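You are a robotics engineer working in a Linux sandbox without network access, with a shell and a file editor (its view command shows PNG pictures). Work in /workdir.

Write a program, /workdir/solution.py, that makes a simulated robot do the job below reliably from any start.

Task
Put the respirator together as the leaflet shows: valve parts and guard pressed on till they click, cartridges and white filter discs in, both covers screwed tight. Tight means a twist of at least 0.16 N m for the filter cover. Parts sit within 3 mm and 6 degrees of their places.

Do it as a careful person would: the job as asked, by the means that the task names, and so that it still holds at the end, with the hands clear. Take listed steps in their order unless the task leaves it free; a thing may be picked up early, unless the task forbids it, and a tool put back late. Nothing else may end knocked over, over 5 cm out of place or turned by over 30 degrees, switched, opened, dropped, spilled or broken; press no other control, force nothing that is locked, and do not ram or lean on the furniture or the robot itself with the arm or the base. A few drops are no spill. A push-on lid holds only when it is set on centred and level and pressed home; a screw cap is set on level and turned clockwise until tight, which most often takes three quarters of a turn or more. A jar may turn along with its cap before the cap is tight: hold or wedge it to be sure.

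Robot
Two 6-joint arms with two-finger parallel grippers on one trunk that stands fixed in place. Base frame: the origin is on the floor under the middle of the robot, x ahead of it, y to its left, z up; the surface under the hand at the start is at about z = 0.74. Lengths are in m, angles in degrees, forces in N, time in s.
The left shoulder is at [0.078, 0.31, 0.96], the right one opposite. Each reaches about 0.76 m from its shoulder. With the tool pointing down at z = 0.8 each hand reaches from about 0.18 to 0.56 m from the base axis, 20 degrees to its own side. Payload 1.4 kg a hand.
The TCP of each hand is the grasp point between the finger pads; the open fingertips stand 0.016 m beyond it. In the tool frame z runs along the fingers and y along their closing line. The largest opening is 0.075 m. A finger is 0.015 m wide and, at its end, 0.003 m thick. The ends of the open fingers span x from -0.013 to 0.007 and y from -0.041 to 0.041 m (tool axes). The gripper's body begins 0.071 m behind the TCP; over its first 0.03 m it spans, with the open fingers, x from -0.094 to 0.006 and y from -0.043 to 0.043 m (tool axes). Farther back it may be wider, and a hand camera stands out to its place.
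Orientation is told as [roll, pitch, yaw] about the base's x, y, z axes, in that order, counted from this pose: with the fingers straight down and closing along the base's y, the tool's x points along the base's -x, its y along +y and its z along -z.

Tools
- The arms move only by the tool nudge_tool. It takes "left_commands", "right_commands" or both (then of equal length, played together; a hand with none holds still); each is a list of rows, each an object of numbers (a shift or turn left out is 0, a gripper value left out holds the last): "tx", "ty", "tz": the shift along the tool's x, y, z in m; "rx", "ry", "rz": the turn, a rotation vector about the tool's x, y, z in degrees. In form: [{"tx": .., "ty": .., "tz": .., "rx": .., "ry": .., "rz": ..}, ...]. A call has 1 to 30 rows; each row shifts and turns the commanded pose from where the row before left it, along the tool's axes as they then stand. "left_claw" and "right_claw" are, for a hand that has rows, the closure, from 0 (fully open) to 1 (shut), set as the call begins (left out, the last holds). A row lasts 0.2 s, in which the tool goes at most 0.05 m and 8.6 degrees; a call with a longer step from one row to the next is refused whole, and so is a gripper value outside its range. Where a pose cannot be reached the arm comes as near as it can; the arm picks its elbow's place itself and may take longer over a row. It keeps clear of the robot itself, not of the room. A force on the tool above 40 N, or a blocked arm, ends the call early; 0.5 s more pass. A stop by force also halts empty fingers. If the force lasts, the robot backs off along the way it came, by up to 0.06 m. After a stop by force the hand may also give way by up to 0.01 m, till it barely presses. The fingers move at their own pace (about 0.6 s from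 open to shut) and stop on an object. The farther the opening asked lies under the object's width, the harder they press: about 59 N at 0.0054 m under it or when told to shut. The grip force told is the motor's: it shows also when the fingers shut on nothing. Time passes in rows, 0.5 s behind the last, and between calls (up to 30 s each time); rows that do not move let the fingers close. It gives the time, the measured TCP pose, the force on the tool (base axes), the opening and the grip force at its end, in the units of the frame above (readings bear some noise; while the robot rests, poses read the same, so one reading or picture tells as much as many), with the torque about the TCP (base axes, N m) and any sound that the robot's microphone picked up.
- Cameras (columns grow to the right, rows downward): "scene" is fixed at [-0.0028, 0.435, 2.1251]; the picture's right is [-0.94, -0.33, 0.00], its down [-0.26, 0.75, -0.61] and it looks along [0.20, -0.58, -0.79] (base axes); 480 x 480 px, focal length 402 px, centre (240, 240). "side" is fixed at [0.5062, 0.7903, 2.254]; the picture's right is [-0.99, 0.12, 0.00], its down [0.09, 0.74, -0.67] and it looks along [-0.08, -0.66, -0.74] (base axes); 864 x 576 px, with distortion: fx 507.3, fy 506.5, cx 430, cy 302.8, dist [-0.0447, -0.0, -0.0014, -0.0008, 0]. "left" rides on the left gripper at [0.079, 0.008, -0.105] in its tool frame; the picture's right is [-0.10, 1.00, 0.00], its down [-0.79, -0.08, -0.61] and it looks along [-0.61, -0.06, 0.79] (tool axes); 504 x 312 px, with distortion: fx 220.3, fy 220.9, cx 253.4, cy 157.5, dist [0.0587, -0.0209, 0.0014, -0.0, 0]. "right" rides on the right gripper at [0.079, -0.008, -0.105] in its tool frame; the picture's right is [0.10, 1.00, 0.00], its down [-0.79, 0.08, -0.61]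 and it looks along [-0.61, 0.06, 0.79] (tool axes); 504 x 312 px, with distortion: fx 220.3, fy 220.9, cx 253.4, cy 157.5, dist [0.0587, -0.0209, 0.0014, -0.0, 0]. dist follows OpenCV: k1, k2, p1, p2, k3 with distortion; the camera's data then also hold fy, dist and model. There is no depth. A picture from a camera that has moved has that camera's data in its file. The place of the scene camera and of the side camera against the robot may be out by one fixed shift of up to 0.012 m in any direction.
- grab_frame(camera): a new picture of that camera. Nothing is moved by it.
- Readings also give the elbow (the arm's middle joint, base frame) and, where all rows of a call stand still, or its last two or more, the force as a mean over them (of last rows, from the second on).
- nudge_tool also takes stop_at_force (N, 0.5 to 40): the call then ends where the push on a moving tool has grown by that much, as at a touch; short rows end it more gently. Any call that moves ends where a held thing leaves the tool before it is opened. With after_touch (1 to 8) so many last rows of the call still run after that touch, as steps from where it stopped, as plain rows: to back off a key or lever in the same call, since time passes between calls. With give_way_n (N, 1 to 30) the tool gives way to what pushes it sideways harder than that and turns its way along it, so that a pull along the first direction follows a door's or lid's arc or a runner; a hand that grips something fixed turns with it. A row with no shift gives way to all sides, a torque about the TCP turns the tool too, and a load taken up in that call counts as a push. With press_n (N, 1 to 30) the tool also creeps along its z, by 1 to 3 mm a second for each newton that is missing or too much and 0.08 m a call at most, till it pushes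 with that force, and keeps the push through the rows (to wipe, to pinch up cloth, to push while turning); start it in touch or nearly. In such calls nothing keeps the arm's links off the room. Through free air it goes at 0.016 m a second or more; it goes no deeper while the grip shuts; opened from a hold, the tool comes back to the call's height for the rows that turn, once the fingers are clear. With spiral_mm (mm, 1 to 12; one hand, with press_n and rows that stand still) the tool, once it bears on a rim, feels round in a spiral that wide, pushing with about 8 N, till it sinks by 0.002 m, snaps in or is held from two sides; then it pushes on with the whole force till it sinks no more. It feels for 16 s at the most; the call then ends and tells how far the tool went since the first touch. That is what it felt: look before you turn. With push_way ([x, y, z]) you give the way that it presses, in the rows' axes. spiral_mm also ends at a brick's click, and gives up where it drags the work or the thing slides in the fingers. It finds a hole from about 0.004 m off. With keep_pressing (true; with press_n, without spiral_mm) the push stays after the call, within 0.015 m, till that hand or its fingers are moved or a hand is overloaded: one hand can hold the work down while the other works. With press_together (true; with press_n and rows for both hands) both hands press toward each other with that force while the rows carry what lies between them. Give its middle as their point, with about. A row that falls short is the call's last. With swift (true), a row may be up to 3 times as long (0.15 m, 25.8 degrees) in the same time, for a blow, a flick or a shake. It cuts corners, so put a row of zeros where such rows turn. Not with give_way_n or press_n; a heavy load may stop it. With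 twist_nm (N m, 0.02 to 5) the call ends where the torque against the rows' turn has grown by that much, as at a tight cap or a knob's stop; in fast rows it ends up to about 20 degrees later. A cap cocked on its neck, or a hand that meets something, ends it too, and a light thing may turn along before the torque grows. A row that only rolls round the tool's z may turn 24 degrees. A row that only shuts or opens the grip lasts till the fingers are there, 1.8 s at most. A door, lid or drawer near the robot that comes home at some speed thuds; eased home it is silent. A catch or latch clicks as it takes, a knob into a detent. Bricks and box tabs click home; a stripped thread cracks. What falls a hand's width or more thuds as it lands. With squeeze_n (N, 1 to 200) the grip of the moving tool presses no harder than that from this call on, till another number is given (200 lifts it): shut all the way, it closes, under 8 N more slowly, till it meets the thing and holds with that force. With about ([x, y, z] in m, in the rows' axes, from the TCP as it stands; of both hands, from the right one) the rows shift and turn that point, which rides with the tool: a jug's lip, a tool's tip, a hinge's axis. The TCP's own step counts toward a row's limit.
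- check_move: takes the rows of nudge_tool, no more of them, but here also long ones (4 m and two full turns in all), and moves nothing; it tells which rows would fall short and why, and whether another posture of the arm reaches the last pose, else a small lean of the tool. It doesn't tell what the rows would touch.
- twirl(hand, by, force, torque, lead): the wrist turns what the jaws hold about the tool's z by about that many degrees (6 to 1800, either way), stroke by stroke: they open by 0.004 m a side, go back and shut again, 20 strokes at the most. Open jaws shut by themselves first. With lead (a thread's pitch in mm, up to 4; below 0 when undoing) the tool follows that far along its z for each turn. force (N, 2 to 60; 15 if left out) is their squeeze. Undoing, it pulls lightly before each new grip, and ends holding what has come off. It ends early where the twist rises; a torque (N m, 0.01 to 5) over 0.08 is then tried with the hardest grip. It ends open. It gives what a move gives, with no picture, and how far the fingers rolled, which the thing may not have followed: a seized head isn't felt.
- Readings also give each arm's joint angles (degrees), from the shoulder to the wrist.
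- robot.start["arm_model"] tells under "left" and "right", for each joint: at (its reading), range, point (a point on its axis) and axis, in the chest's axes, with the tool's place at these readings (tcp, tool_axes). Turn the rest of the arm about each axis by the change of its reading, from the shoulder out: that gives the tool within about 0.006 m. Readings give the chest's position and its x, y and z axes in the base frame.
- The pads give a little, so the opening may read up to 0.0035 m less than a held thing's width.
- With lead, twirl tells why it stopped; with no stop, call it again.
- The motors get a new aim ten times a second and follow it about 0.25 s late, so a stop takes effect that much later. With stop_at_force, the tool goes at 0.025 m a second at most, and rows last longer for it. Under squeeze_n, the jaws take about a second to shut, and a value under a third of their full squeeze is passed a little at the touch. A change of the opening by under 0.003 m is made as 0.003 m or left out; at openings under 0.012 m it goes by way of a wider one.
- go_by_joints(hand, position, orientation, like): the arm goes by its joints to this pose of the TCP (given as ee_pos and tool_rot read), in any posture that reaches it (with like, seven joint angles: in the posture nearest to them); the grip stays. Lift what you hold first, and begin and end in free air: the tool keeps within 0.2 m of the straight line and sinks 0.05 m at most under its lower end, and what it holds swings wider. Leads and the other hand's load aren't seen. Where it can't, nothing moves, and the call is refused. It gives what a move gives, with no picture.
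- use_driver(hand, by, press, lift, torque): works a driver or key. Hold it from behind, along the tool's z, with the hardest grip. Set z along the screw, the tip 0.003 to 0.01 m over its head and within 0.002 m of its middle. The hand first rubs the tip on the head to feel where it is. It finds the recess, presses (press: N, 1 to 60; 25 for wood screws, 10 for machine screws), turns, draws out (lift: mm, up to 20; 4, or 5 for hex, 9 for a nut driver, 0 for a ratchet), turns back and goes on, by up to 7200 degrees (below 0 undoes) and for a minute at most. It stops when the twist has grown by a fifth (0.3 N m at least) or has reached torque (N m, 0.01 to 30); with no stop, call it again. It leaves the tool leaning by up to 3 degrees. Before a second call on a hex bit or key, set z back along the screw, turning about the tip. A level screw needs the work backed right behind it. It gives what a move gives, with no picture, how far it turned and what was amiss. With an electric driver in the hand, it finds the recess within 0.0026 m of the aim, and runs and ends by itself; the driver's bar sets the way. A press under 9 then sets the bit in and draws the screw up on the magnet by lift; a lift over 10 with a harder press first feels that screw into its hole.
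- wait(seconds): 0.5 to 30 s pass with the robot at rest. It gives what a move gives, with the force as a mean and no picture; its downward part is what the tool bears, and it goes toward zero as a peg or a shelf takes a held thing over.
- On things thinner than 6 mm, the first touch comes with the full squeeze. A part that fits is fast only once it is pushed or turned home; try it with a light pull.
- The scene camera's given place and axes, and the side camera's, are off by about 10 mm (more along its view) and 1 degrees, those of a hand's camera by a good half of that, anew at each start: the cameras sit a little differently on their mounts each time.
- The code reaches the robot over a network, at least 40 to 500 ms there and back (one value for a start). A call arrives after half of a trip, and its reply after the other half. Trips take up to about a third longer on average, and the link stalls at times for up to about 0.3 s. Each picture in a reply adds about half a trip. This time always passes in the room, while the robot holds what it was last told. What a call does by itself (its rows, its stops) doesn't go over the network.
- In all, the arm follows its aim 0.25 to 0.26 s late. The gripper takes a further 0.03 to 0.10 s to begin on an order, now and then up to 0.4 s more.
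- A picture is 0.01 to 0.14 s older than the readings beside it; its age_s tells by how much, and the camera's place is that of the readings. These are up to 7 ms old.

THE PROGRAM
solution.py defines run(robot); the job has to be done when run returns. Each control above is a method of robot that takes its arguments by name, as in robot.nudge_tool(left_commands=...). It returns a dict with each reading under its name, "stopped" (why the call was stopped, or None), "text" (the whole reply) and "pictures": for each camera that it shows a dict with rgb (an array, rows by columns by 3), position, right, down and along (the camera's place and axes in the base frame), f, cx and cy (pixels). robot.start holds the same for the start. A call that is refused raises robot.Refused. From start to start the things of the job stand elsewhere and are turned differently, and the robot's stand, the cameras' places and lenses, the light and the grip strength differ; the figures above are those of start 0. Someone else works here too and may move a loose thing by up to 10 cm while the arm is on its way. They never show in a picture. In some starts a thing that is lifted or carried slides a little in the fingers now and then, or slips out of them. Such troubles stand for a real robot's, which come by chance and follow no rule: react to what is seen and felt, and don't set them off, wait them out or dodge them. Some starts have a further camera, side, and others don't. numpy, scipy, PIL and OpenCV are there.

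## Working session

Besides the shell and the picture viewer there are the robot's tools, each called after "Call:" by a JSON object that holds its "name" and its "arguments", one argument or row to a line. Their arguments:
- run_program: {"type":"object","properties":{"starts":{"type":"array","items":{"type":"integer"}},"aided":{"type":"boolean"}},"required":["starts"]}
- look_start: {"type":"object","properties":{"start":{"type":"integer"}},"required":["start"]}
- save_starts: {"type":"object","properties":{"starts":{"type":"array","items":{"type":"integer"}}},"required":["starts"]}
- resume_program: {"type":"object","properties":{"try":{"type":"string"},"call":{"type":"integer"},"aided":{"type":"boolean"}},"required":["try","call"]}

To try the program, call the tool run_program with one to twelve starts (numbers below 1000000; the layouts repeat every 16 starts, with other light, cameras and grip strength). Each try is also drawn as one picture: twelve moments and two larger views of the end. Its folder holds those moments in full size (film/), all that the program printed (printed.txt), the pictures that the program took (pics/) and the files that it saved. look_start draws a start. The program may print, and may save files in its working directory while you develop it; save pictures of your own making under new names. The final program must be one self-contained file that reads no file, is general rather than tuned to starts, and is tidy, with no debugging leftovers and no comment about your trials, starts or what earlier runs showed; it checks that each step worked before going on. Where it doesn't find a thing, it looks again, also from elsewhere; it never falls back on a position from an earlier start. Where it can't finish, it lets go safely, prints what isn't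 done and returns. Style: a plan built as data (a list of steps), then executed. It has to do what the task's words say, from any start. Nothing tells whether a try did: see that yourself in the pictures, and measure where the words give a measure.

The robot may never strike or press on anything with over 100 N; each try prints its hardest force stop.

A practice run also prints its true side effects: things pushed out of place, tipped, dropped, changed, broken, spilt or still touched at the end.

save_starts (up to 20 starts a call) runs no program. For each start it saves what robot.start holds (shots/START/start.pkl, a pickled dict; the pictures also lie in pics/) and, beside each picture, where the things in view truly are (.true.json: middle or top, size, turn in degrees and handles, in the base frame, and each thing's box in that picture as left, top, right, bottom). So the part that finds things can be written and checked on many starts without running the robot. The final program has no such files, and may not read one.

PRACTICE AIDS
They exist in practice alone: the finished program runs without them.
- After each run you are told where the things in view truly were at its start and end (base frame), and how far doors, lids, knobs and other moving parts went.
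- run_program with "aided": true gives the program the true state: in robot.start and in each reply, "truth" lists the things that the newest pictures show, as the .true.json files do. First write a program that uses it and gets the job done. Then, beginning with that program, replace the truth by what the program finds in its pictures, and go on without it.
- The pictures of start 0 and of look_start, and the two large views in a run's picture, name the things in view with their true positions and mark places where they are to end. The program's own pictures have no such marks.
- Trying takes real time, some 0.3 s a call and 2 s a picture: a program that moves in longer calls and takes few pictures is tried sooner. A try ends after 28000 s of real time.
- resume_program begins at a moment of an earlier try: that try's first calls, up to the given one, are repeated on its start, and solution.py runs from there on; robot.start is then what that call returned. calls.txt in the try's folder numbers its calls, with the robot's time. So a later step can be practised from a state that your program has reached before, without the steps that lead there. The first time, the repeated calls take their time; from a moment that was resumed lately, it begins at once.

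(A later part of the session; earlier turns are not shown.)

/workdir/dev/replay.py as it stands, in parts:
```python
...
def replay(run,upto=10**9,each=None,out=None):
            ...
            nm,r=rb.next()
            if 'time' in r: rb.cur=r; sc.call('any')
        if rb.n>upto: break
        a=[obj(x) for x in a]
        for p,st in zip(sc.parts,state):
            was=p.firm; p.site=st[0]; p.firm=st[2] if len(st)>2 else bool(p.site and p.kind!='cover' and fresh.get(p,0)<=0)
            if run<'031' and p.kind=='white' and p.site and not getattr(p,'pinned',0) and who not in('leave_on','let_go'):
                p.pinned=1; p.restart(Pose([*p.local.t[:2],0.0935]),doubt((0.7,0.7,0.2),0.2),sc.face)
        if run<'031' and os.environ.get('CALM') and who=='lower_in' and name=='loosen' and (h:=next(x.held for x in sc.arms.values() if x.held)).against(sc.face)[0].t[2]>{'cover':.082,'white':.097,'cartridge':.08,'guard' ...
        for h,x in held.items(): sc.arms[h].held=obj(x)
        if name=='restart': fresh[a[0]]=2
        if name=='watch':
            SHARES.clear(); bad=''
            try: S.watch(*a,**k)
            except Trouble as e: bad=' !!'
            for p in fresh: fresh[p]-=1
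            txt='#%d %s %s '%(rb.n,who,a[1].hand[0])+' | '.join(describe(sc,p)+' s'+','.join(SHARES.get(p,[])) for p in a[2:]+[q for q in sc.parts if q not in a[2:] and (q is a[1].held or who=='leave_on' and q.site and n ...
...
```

```bash
cd /workdir; grep -E "^#(7[0-9]|8[0-9]|9[0-9])[0-9] " /tmp/rp_030_start23.txt | sed -E 's/face\([^|]*err\([^)]*\) t[0-9]+ y-?[0-9]+/f/; s/lower_in//; s/ y300//' | cut -c1-100 | sed -n '4,40p'
```

```text
#709  l f s75 | cove on(2.6 3.4 128.1) t1.0 true(3.4 3.7 127.5) t1 s85
#711  l f s74 | cove on(0.5 -2.0 121.8) t0.2 true(1.6 -1.4 121.5) t1 s82
#713  l f s75 | cove on(-0.5 -0.9 107.3) t0.2 true(0.6 -0.4 107.5) t1 s84
#720  l f s70 | cove on(0.4 -0.4 99.7) t0.9 true(0.6 -0.4 98.5) t1 s85
#724  l f s71 | cove on(-0.3 -0.8 98.6) t0.8 true(-0.4 -0.5 97.5) t1 s88
#728  l f s77 | cove on(0.1 -0.3 91.0) t1.5 true(0.6 -0.4 90.5) t0 s91
#732  l f s73 | cove on(-1.1 -1.1 89.2) t1.4 true(-1.4 -0.5 88.5) t0 s91
#736  l f s72 | cove on(-0.1 0.3 82.5) t2.0 true(-0.5 0.5 81.5) t1 s92
#740  l f s74 | cove on(-0.7 -0.4 81.4) t1.6 true(0.6 -1.4 80.5) t1 s91
#744  l f s73 | cove on(-2.3 0.0 79.5) t1.8 true(-0.3 -2.5 78.5) t1 s91
#746  l f s72 | cove on(-2.2 0.8 79.4) t1.7 true(-0.3 -3.5 78.5) t0 s93
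#755  l f s69 | cove on(0.8 0.7 101.0) t0.9 true(1.6 -1.4 99.5) t1 s87
#758  l f s75 | cove on(-0.2 0.4 102.3) t0.7 true(0.6 -1.4 100.5) t1 s85
#762  l f s74 | cove on(-0.2 0.2 99.3) t0.8 true(0.6 -1.4 98.5) t1 s87
#766  l f s72 | cove on(0.0 0.6 90.7) t1.3 true(0.6 -0.4 89.5) t0 s89
#770  l f s80 | cove on(-0.4 -1.0 90.5) t1.2 true(0.7 -2.4 89.5) t1 s90
#774  l f s70 | cove on(-0.3 -0.2 85.2) t1.5 true(-0.4 -1.5 83.5) t0 s92
#778  l f s59 | cove on(-0.3 -2.2 81.7) t1.9 true(-0.4 -1.5 80.5) t0 s91
#782  l f s62 | cove on(-1.6 -6.2 79.4) t1.9 true(-1.3 -3.5 78.5) t0 s89
#784  l f s60 | cove on(-2.0 -7.0 79.4) t2.1 true(-1.3 -3.5 78.5) t0 s92
#793  l f s56 | cove on(0.9 -5.7 101.7) t1.0 true(2.6 -1.3 100.5) t1 s87
#796  l f s53!,53!,65 | cove on(1.1 -2.9 97.6) t1.2 true(2.6 -0.3 97.5) t1 s87
#800  l f s61 | cove on(2.2 -2.5 93.3) t1.6 true(2.6 -0.3 92.5) t1 s89
#804  l f s64 | cove on(2.2 -3.1 88.3) t1.8 true(2.6 -1.3 87.5) t1 s92
#807  l f s68 | cove on(1.9 -3.3 84.3) t1.9 true(2.7 -2.3 83.5) t1 s93
#811  l f s62 | cove on(0.0 -6.4 79.8) t1.9 true(0.7 -3.4 78.5) t1 s92
#815  l f s63 | cove on(-0.3 -6.7 79.3) t2.1 true(0.7 -3.4 78.5) t1 s93
#817  l f s57 | cove on(-0.3 -6.9 79.2) t2.1 true(0.7 -3.4 78.5) t1 s91
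#827  l f s56 | cove on(-1.1 -5.3 101.9) t0.9 true(0.6 -0.4 101.5) t2 s87
#832  l f s53!,53!,71! | cove on(-1.3 -3.9 102.5) t1.0 true(0.5 0.6 102.5) t1 s85
#836  l f s61 | cove on(0.2 -3.5 96.0) t1.5 true(1.5 0.6 95.5) t1 s90
#839  l f s65 | cove on(-0.7 0.4 95.7) t2.0 true(0.3 4.5 95.5) t0 s89
#843  l f s65 | cove on(0.3 1.0 92.5) t2.5 true(1.3 4.6 92.5) t0 s89
#847  l f s63 | cove on(-0.2 0.1 91.3) t2.6 true(0.3 4.5 92.5) t0 s88
#849  l f s63 | cove on(-0.2 -0.3 91.2) t2.4 true(0.4 3.5 91.5) t0 s87
#857  l f s59 | cove on(-0.7 1.1 102.9) t1.5 true(-0.7 5.5 101.5) t1 s90
#861  l f s60 | cove on(-1.7 0.6 97.7) t1.5 true(-0.7 4.5 97.5) t1 s87
```

```bash
cd /workdir && wc -l src/* dev/*.py && cat src/a_geom.py src/b_shapes.py src/c_filter.py
```

```text
   146 src/a_geom.py
   159 src/b_shapes.py
   191 src/c_filter.py
   216 src/d_sight.py
   115 src/e_find.py
   146 src/f_move.py
   169 src/g_scene.py
   227 src/h_plan.py
   378 src/i_job.py
    13 dev/an1.py
    17 dev/an2.py
   207 dev/ba.py
    20 dev/ba1.py
    13 dev/ba2.py
    30 dev/bl.py
     7 dev/build.py
    93 dev/cal.py
    19 dev/cam0.py
    21 dev/contr.py
    15 dev/contr2.py
    15 dev/crop.py
    12 dev/dl.py
    12 dev/dump.py
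    33 dev/fing.py
    62 dev/fing2.py
   125 dev/hooks.py
    20 dev/jq.py
    27 dev/kfit.py
    32 dev/kin.py
    13 dev/kin0.py
    33 dev/lag.py
    37 dev/lib0.py
    15 dev/m1.py
     9 dev/mk.py
    14 dev/mont.py
     7 dev/mv.py
    18 dev/ov.py
    63 dev/replay.py
    15 dev/show.py
    15 dev/t.py
    22 dev/t19.py
    25 dev/t23.py
    15 dev/t_det.py
    13 dev/t_det2.py
    44 dev/t_ekf.py
    15 dev/t_face.py
    48 dev/t_plan.py
    16 dev/t_ring.py
    38 dev/t_sur.py
     4 dev/v1.py
    15 dev/v2.py
    15 dev/v3.py
    17 dev/v4.py
    16 dev/wh.py
    29 dev/x1.py
    18 dev/x2.py
    20 dev/x3.py
   137 dev/xlib.py
    20 dev/zoom1.py
  3306 total
"""Puts the respirator together as its leaflet shows.

The hand cameras find the parts by colour and pattern and measure them by fitting
their outlines. One Kalman filter holds the parts' poses together with the errors of
the arms and cameras, so each picture also tells where the fingers truly are.
The job is the list PLAN at the end of this file; run() works through it.
"""
from collections import namedtuple
from itertools import product

import cv2
import numpy as np
from scipy.ndimage import gaussian_filter1d
from scipy.spatial import cKDTree
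from scipy.spatial.transform import Rotation

MM = 0.001
DEG = np.pi / 180
UP = np.array([0.0, 0.0, 1.0])
HANDS = ("left", "right")
SIDE = {"left": 1, "right": -1}
OTHER = {"left": "right", "right": "left"}


# ---------------------------------------------------------------- poses

def norm(v):
    return float(np.linalg.norm(v))


def skew(v):
    return np.array([[0, -v[2], v[1]], [v[2], 0, -v[0]], [-v[1], v[0], 0]])


def rot(v):
    """The rotation matrix of a rotation vector."""
    angle = norm(v)
    if angle < 1e-12:
        return np.eye(3)
    k = skew(np.asarray(v) / angle)
    return np.eye(3) + np.sin(angle) * k + (1 - np.cos(angle)) * k @ k


def rotvec(matrix):
    return Rotation.from_matrix(matrix).as_rotvec()


def turn_onto(a, b):
    """The least rotation that takes the unit vector a to the unit vector b."""
    axis = np.cross(a, b)
    return rot(axis / max(norm(axis), 1e-12) * np.arctan2(norm(axis), a @ b))


class Pose:
    """A rigid motion: a rotation R, then a shift t."""

    def __init__(self, t=(0, 0, 0), R=None):
        self.t = np.array(t, float)
        self.R = np.eye(3) if R is None else R

    def __matmul__(self, other):
        return Pose(self.t + self.R @ other.t, self.R @ other.R)

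    def __call__(self, points):
        return np.asarray(points) @ self.R.T + self.t

    def inv(self):
        return Pose(-self.R.T @ self.t, self.R.T)

    def shifted(self, shift):
        return Pose(self.t + shift, self.R)

    def nudged(self, step):
        """Shifted by step[:3] and turned about its own origin by step[3:]."""
        return Pose(self.t + step[:3], rot(step[3:]) @ self.R)

    def step_to(self, other):
        return np.r_[other.t - self.t, rotvec(other.R @ self.R.T)]


POINTING_DOWN = np.diag([-1.0, 1.0, -1.0])


def tool_axes(heading, lean):
    """Fingers down, leaning by 'lean' toward the compass direction 'heading'."""
    return rot(UP * heading) @ rot([0, -lean, 0]) @ POINTING_DOWN


# ---------------------------------------------------------------- the arms' geometry

JOINT_ZERO = np.array([0, 0, 90, 0, 90, 0]) * DEG
JOINT_LOW = np.array([-148, -88, 2, -88, 2, -118]) * DEG
JOINT_HIGH = np.array([173, 118, 175, 88, 178, 118]) * DEG
JOINT_POINTS = np.array([[0.06, 0, 0], [0.08, 0, 0], [0.08, 0, 0.264],
                         [0.325, 0, 0.324], [0.399, 0, 0.324], [0.4343, 0, 0.324]])
TCP_AT_ZERO = Pose([0.5653, 0, 0.28], np.array([[0.0, 0, 1], [0, 1, 0], [-1, 0, 0]]))
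UPPER_ARM = 0.264
FOREARM = np.hypot(0.245, 0.06)
FOREARM_SLANT = np.arctan2(0.06, 0.245)


def arm_base(hand):
    return np.array([0, 0.3 * SIDE[hand], 0.96])


def forward(hand, q):
    """The tool's pose, its Jacobian and the joints' places at the joint angles q."""
    s = SIDE[hand]
    axes = np.array([[0, 0, -s], [0, 1, 0], [0, 1, 0], [0, 1, 0], [0, 0, s], [-s, 0, 0]], float)
    link = Pose(arm_base(hand))
    points, ways = [], []
    for point, axis, angle in zip(JOINT_POINTS, axes, q - JOINT_ZERO):
        points.append(link(point))
        ways.append(link.R @ axis)
        turn = rot(axis * angle)
        link = link @ Pose(point - turn @ point, turn)
    tool = link @ TCP_AT_ZERO
    points, ways = np.array(points), np.array(ways)
    return tool, np.vstack([np.cross(ways, tool.t - points).T, ways.T]), points


def inverse(hand, tool):
    """The joint angles (elbow up) for a tool pose, and how much stretch the arm has left."""
    s = SIDE[hand]
    flange = tool @ TCP_AT_ZERO.inv()
    wrist = flange(JOINT_POINTS[4]) - arm_base(hand) - JOINT_POINTS[0]
    azimuth = np.arctan2(wrist[1], wrist[0])
    axes = rot(-UP * azimuth) @ flange.R
    pitch = np.arctan2(-axes[2, 0], axes[0, 0])
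    swing = np.arcsin(np.clip(axes[1, 0], -1, 1))
    roll = np.arctan2(-axes[1, 2], axes[1, 1])
    out = np.hypot(wrist[0], wrist[1]) - 0.02 - 0.074 * np.cos(pitch)
    up = wrist[2] + 0.074 * np.sin(pitch)
    span = np.hypot(out, up)
    bend = np.arccos(np.clip((span ** 2 - UPPER_ARM ** 2 - FOREARM ** 2) / (2 * UPPER_ARM * FOREARM), -1, 1))
    shoulder = np.arctan2(out, up) - np.arctan2(FOREARM * np.sin(bend), UPPER_ARM + FOREARM * np.cos(bend))
    elbow = bend - np.pi / 2 + FOREARM_SLANT
    q = np.array([-s * azimuth, shoulder, elbow, pitch - shoulder - elbow, s * swing, -s * roll])
    return q + JOINT_ZERO, UPPER_ARM + FOREARM - span


def read_pose(reply, hand):
    turn = Rotation.from_euler("xyz", reply[hand + "_tool_rot"], degrees=True).as_matrix()
    return Pose(reply[hand + "_ee_pos"], turn @ POINTING_DOWN)



# ---------------------------------------------------------------- the things' shapes

TABLE_Z, BOARD_Z, STAND_Z = 0.740, 0.748, 0.7565
BOARD_HALF = np.array([0.15, 0.33])
BOARD_STANDS = (((-0.095, 0.075), 0.021), ((-0.05, 0.265), 0.02), ((-0.05, -0.265), 0.02))   # places and radii
LEAFLET_LEAN = 34 * DEG
BODY_FRONT, BODY_TOP = 0.155, 0.835

# Each stuff with the mix of red, green and blue that falls off at its border.
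# Where two stuffs meet, the one listed first tells what to look for.
DARK = (-0.33, -0.33, -0.33)
STUFFS = {"b": (-1, 0, 1),        # blue
          "o": (1, -1, 0),        # orange
          "t": (-1, 0.5, 0.5),    # teal
          "r": DARK,              # the cartridge's rings and the seat's holes
          "c": (0.6, -0.5, -0.6),  # the cartridge's brown band
          "w": (-0.35, 0, 0.95),  # white, and bright metal
          "n": DARK,              # inside the facepiece's tubes
          "k": DARK,              # black
          "d": (-1, 0, 0.5),      # the facepiece's grey dome
          "x": (0, 0, 0)}         # anything else
ELSE = len(STUFFS) - 1
CONTRAST = np.array(list(STUFFS.values()), np.float32)


class Lathe:
    """A turned solid. Its profile lists (radius, height) in mm, with a stuff for each stretch;
    'rims' are the corners and 'walls' the stretches that show as outlines; 'fine' rims show only from near."""

    def __init__(self, profile, stuffs, rims=(), walls=(), at=(0, 0, 0), stretch=1.0, fine=()):
        self.profile = np.array(profile, float) * MM
        self.stuffs = np.array([list(STUFFS).index(s) for s in stuffs])
        self.rims, self.walls, self.fine = list(rims), walls, list(fine)
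        self.at = np.array(at, float) * MM
        self.scale = np.array([1, stretch, 1])
        self.r0, self.z0 = self.profile[:-1].T
        run, rise = np.diff(self.profile, axis=0).T
        self.rise = np.where(rise == 0, 1e-6, rise)
        self.slope = run / self.rise

    def hit(self, eye, rays):
        """How far along each ray it is met first, and the stuff there."""
        c, d = (eye - self.at) / self.scale, rays / self.scale
        radius, growth = self.r0 + self.slope * (c[2] - self.z0), self.slope * d[:, 2:]
        a = (d[:, :2] ** 2).sum(1, keepdims=True) - growth ** 2
        b = d[:, :2] @ c[:2, None] - radius * growth
        with np.errstate(all="ignore"):
            root = np.sqrt(b ** 2 - a * (c[:2] @ c[:2] - radius ** 2))
            t = np.stack([(-b - root) / a, (root - b) / a])
            share = (c[2] + t * d[:, 2:] - self.z0) / self.rise
            t = np.where((t > 0) & (share >= 0) & (share <= 1), t, np.inf).min(0)
        return t.min(1), self.stuffs[t.argmin(1)]

    def outline(self, eye, spacing):
        """Points on its rims and silhouettes as seen from the eye, with their tangents."""
        points, tangents = [np.zeros((0, 3))], [np.zeros((0, 3))]
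        near = spacing < 5 * MM * np.sqrt(abs(eye[2]) / norm(eye))
        for radius, z in self.profile[self.rims + self.fine if near else self.rims]:
            a = np.linspace(0, 2 * np.pi, int(np.clip(2 * np.pi * radius / spacing, 10, 72)), False)
            points.append(np.c_[radius * np.cos(a), radius * np.sin(a), z + 0 * a])
            tangents.append(np.c_[-np.sin(a), np.cos(a), 0 * a])
        c = eye - self.at
        for i in self.walls:
            cosine = (self.r0[i] + self.slope[i] * (c[2] - self.z0[i])) / max(np.hypot(c[0], c[1]), 1e-6)
            count = int(np.clip(abs(self.rise[i]) / spacing, 1, 12))
            up = (np.arange(count) + 0.5) / count * self.rise[i]
            for side in (1, -1) if abs(cosine) < 1 else ():
                a = np.arctan2(c[1], c[0]) + side * np.arccos(cosine)
                along = np.array([self.slope[i] * np.cos(a), self.slope[i] * np.sin(a), 1])
                points.append([self.r0[i] * np.cos(a), self.r0[i] * np.sin(a), self.z0[i]] + np.outer(up, along))
                tangents.append(np.tile(along, (count, 1)))
        return np.vstack(points) + self.at, np.vstack(tangents)


def valve_disc(radius, stuff):
    return [Lathe([(0, 12), (6.3, 12), (6.3, 0.8), (radius, 0.8), (radius, 0), (0, 0)], stuff * 5, [1, 3], [1])]


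def drum(radius, low, high, stuffs):
    return [Lathe([(0, high), (radius, high), (radius, low), (0, low)], stuffs, [1, 2], [1])]


def mound(radius, height, at, stretch):
    a = np.array([90, 60, 35, 15, 0]) * DEG
    profile = np.c_[radius * np.cos(a), height * np.sin(a)].tolist() + [(radius, -at[2])]
    return Lathe(profile, "ddddd", at=at, stretch=stretch)


CUP_AT = [np.array([48.0, 10.0, 78.0]), np.array([-48.0, 10.0, 78.0])]
PORT_AT = np.array([0, -51.6, 56.6])
PORT, CUPS = ("port",), ("first cup", "second cup")
SITES = {site: at * [MM, MM, 0] for site, at in zip(PORT + CUPS, [PORT_AT] + CUP_AT)}
RUBBER, KNOB = ("orange", "blue"), 12.6 * MM
RING_RADII = (5, 10, 15, 20, 24.45)
SHAPES = {
    "facepiece": [Lathe([(0, -26), (30.6, -26), (30.6, 0), (31.2, 0), (31.2, -26.2), (27, -26.3), (15, -58)],
                        "nnkkkk", [2, 3, 4], [3], at) for at in CUP_AT]
    + [Lathe([(0, -7), (12.6, -7), (12.6, 0), (16.2, 0), (16.2, -6.4), (19.5, -6.4), (19.5, -25), (19.5, -45)],
             "nnkkkkk", [2, 3, 5], [3, 5], PORT_AT),
       mound(56.4, 35.3, (0, -15.5, 13.5), 0.93), mound(38.4, 56.8, (0, 15.8, 1.6), 1.42)],
    "seat": [Lathe([(0, 22), (2.7, 22), (2.7, 14), (15.1, 14), (15.1, 5), (11.5, 5), (11.5, 0), (0, 0)],
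                   "w" * 7, [3, 4, 6], [3, 5])]
    + [Lathe([(0, 14.05), (2.8, 14.05)], "r", [1], at=(8.5 * np.cos(a), 8.5 * np.sin(a), 0))
       for a in np.arange(6) * 60 * DEG],
    "orange": valve_disc(13.5, "o"),
    "guard": drum(19.65, 0, 32.6, "kkk"),
    "blue": valve_disc(15.9, "b"),
    "cartridge": [Lathe([(0, 26)] + [(r + d, 26) for r in RING_RADII for d in (-1, 1)]
                        + [(28.5, 26), (28.9, 24.2), (28.9, 2), (28.9, 0), (0, 0)],
                        "wr" * 5 + "wwcwx", range(11, 14), [12], fine=range(3, 11))],
    "white": drum(28.2, -0.9, 3.2, "www"),
    "cover": [Lathe([(0, 31.9), (25.4, 31.9), (34.7, 31.9), (34.7, 0), (31.5, 0)], "xttt", [1, 2, 3], [2])],
}
RADIUS = {"facepiece": 0.085, "seat": 0.015, "orange": 0.0135, "guard": 0.02, "blue": 0.016,
          "cartridge": 0.029, "white": 0.0285, "cover": 0.035}
HEIGHT = {"facepiece": 0.078, "seat": 0.022, "orange": 0.012, "guard": 0.034, "blue": 0.012,
          "cartridge": 0.026, "white": 0.006, "cover": 0.033}
# Discs that cover the facepiece seen from above: centre and radius in mm, and whether it stands on them.
FOOTPRINT = [((0, -13, 0), 56, True), ((0, 35, 0), 36, True), (PORT_AT, 20, False)] + [(at, 35, False) for at in CUP_AT]
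NAMES = {"facepiece": "facepiece", "seat": "valve seat", "orange": "orange valve disc", "guard": "valve guard",
         "blue": "blue valve disc", "cartridge": "cartridge", "white": "white filter disc", "cover": "filter cover"}

# The right hand's two fingers in mm, with y counted outward from the finger's inner face:
# the edges that its camera sees, and the other corners.
FINGER_EDGES = np.array([
    [[-30.14, 0.25, -13.63], [-7.53, -0.04, 13.23], [3.88, 0.17, 14.04], [5.58, 2.04, 13.04],
     [4.61, 7.58, -13.64], [4.44, 19.8, -42.6]],
    [[-26.88, 0.38, -10.78], [-6.53, -0.04, 13.73], [5.0, 0.05, 14.33], [5.84, 1.87, 13.45],
     [6.6, 6.54, -14.96], [7.72, 17.55, -43.87]]])
FINGER_BACK = np.array([[-59, 0, -47], [-59, 10, -47], [6, 0, -66], [6, 24, -66], [6, 22, -48], [-59, 0, -66]])


def finger_points(hand, which, opening, corners):
    """Corners of a finger in the tool's frame."""
    points = np.array(corners) * MM + [0, opening / 2, 0]
    return points * [1, (1 - 2 * which) * SIDE[hand], 1]


def box(low, high):
    return np.array([[x, y, z] for x in (low[0], high[0]) for y in (low[1], high[1]) for z in (low[2], high[2])]) * MM


def hand_hulls(hand, opening):
    """Convex lumps that make up a hand, in the tool's frame: fingers, carriage, rail, motor and camera."""
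    lumps = []
    for which, edges in enumerate(FINGER_EDGES):
        lumps.append(finger_points(hand, which, opening, np.vstack([edges[:5], [[6, 0, -14]]])))
        lumps.append(finger_points(hand, which, opening, np.vstack([edges[[0, 4, 5]], [[6, 0, -14]], FINGER_BACK])))
    half = opening / 2 / MM + 26
    return lumps + [box((-88, -half, -75), (6, half, -47)), box((-94, -43, -101), (6, 43, -66)),
                    box((-74, -30, -170), (-14, 30, -101)), box((66, -24, -133), (101, 24, -100))]


def filled(lump, steps=5):
    """Points all over a convex lump."""
    i, j = np.triu_indices(len(lump), 1)
    shares = np.arange(1, steps)[:, None, None] / steps
    return np.vstack([lump, (lump[i] * shares + lump[j] * (1 - shares)).reshape(-1, 3)])

# ---------------------------------------------------------------- what is known, and how well

JOINT_PLAY = np.array([0.15, 0, 0, 0, 0.08, 0.06]) * DEG
JOINT_DOUBT = np.array([1.5, 3, 3, 3, 1.5, 4]) * DEG


def doubt(shift_mm, turn_deg):
    """Six standard deviations; each argument is one number or three."""
    return np.r_[np.ones(3) * shift_mm * MM, np.ones(3) * turn_deg * DEG]


DRIFT = doubt(1.2, 0.2)


def camera_mount(hand):
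    s = -SIDE[hand]
    axes = np.array([[0.098 * s, 0.995, 0], [-0.787, 0.077 * s, -0.612], [-0.609, 0.060 * s, 0.791]])
    return Pose([0.079, -0.008 * s, -0.105], Rotation.from_matrix(axes.T).as_matrix())


def carried(jacobian, offset):
    """The Jacobian of a frame that rides at this offset on another."""
    return np.vstack([jacobian[:3] - skew(offset) @ jacobian[3:], jacobian[3:]])


def turned(R, jacobian):
    return np.vstack([R @ jacobian[:3], R @ jacobian[3:]])


class Frame:
    """Something whose pose against its parent (None: the base) is estimated."""

    def __init__(self, belief, pose, sigmas, parent=None):
        self.belief, self.local, self.parent = belief, pose, parent
        self.slot = belief.enrol(self, sigmas)

    def correct(self, step):
        self.local = self.local.nudged(step)

    @property
    def pose(self):
        return self.parent.pose @ self.local if self.parent else self.local

    def locate(self):
        """Its pose in the base frame, and how that changes with the filter's state."""
        base, jacobian = self.parent.locate() if self.parent else (Pose(), self.belief.blank())
        pose = base @ self.local
        jacobian = carried(jacobian, pose.t - base.t)
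        jacobian[:, self.slot] += turned(base.R, np.eye(6))
        return pose, jacobian

    def against(self, frame):
        """The same in another frame's axes."""
        pose, jacobian = self.locate()
        if frame is None:
            return pose, jacobian
        base, other = frame.locate()
        return base.inv() @ pose, turned(base.R.T, jacobian - carried(other, pose.t - base.t))

    def spread(self, frame=None):
        jacobian = self.against(frame)[1]
        return jacobian @ self.belief.cov @ jacobian.T

    def hand_to(self, parent):
        """From now on it rides on another parent."""
        self.local, jacobian = self.against(parent)
        self.parent = parent
        change = np.eye(len(self.belief.cov))
        change[self.slot] = jacobian
        self.belief.cov = change @ self.belief.cov @ change.T

    def loosen(self, sigmas):
        """It may have moved by about this much along its parent's axes."""
        self.belief.cov[self.slot, self.slot] += np.diag(sigmas ** 2)

    def restart(self, pose, sigmas, parent=None):
        self.local, self.parent = pose, parent
        self.belief.cov[self.slot, :] = self.belief.cov[:, self.slot] = 0
        self.loosen(sigmas)


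class Tool(Frame):
    """Where a hand truly is: its joints' readings, their offsets, their play and a slow drift."""

    def __init__(self, belief, hand, q):
        self.belief, self.hand, self.parent = belief, hand, None
        self.slot = belief.enrol(self, np.r_[JOINT_DOUBT, DRIFT])
        self.q, self.play, self.error = q, np.zeros(6), np.zeros(12)
        self.opening = 0.075
        self.camera = Frame(belief, camera_mount(hand), doubt(5, 0.6), self)

    def correct(self, step):
        self.error = self.error + step

    @property
    def pose(self):
        return forward(self.hand, self.q + self.error[:6] - self.play)[0].nudged(self.error[6:])

    def locate(self):
        pose, by_joint, _ = forward(self.hand, self.q + self.error[:6] - self.play)
        jacobian = self.belief.blank()
        jacobian[:, self.slot] = np.hstack([by_joint, np.eye(6)])
        return pose.nudged(self.error[6:]), jacobian

    def loosen(self, sigmas):
        self.belief.cov[self.slot, self.slot] += np.diag(np.r_[np.zeros(6), sigmas ** 2])

    def moved_to(self, q):
        kept = np.exp(-norm(q - self.q) / 0.8)
        self.play = np.clip(self.play + q - self.q, -JOINT_PLAY, JOINT_PLAY)
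        self.q = q
        drift = slice(self.slot.start + 6, self.slot.stop)
        self.error[6:] *= kept
        self.belief.cov[drift, :] *= kept
        self.belief.cov[:, drift] *= kept
        self.loosen(DRIFT * np.sqrt(1 - kept ** 2))

    def joints_for(self, pose):
        """What the joints read when the hand is truly at this pose, and the stretch left."""
        q, stretch = inverse(self.hand, pose.nudged(-self.error[6:]))
        return q - self.error[:6] + self.play, stretch


class Part(Frame):
    """A part of the respirator; its frame lies in the middle of its foot."""

    def __init__(self, belief, kind):
        super().__init__(belief, Pose(), np.zeros(6))
        self.kind = kind
        self.seen = 0       # in how many pictures since it was found; 0 while its place is unknown
        self.missed = 0     # in how many pictures in a row it should have shown, and did not
        self.site = None    # where on the facepiece it has been fitted
        self.firm = False   # whether it is done with, and counts as a piece of the facepiece

    @property
    def middle(self):
        return self.pose(UP * HEIGHT[self.kind] / 2)

    @property
    def squash(self):
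        """The matrix by which the fingers flatten it."""
        if self.kind not in RUBBER or not isinstance(self.parent, Tool):
            return np.eye(3)
        closing = self.local.R[1]
        return np.eye(3) - np.clip(1 - self.parent.opening / KNOB, 0, 0.8) * np.outer(closing, closing)


class Belief:
    """An extended Kalman filter over all frames."""

    def __init__(self):
        self.cov = np.zeros((0, 0))
        self.frames = []

    @property
    def parts(self):
        """The parts whose places are known."""
        return [frame for frame in self.frames if isinstance(frame, Part) and frame.seen]

    def snapshot(self):
        return self.cov.copy(), [dict(vars(frame)) for frame in self.frames]

    def restore(self, snapshot):
        self.cov = snapshot[0]
        for frame, state in zip(self.frames, snapshot[1]):
            vars(frame).update(state)

    def blank(self):
        return np.zeros((6, len(self.cov)))

    def enrol(self, frame, sigmas):
        slot = slice(len(self.cov), len(self.cov) + len(sigmas))
        self.cov = np.pad(self.cov, (0, len(sigmas)))
        self.cov[slot, slot] = np.diag(sigmas ** 2)
        self.frames.append(frame)
        return slot

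    def observe(self, thing, frame, pose, rows, values=0.0):
        """Takes in that rows @ (the step from 'pose' to the thing's pose in the frame) = values, give or take 1."""
        total = np.zeros(len(self.cov))
        for _ in range(2):
            now, jacobian = thing.against(frame)
            H = rows @ jacobian
            gain = np.linalg.solve(H @ self.cov @ H.T + np.eye(len(H)), H @ self.cov).T
            step = gain @ (values - rows @ pose.step_to(now) + H @ total) - total
            for each in self.frames:
                each.correct(step[each.slot])
            total += step
        rest = np.eye(len(self.cov)) - gain @ H
        self.cov = rest @ self.cov @ rest.T + gain @ gain.T
```

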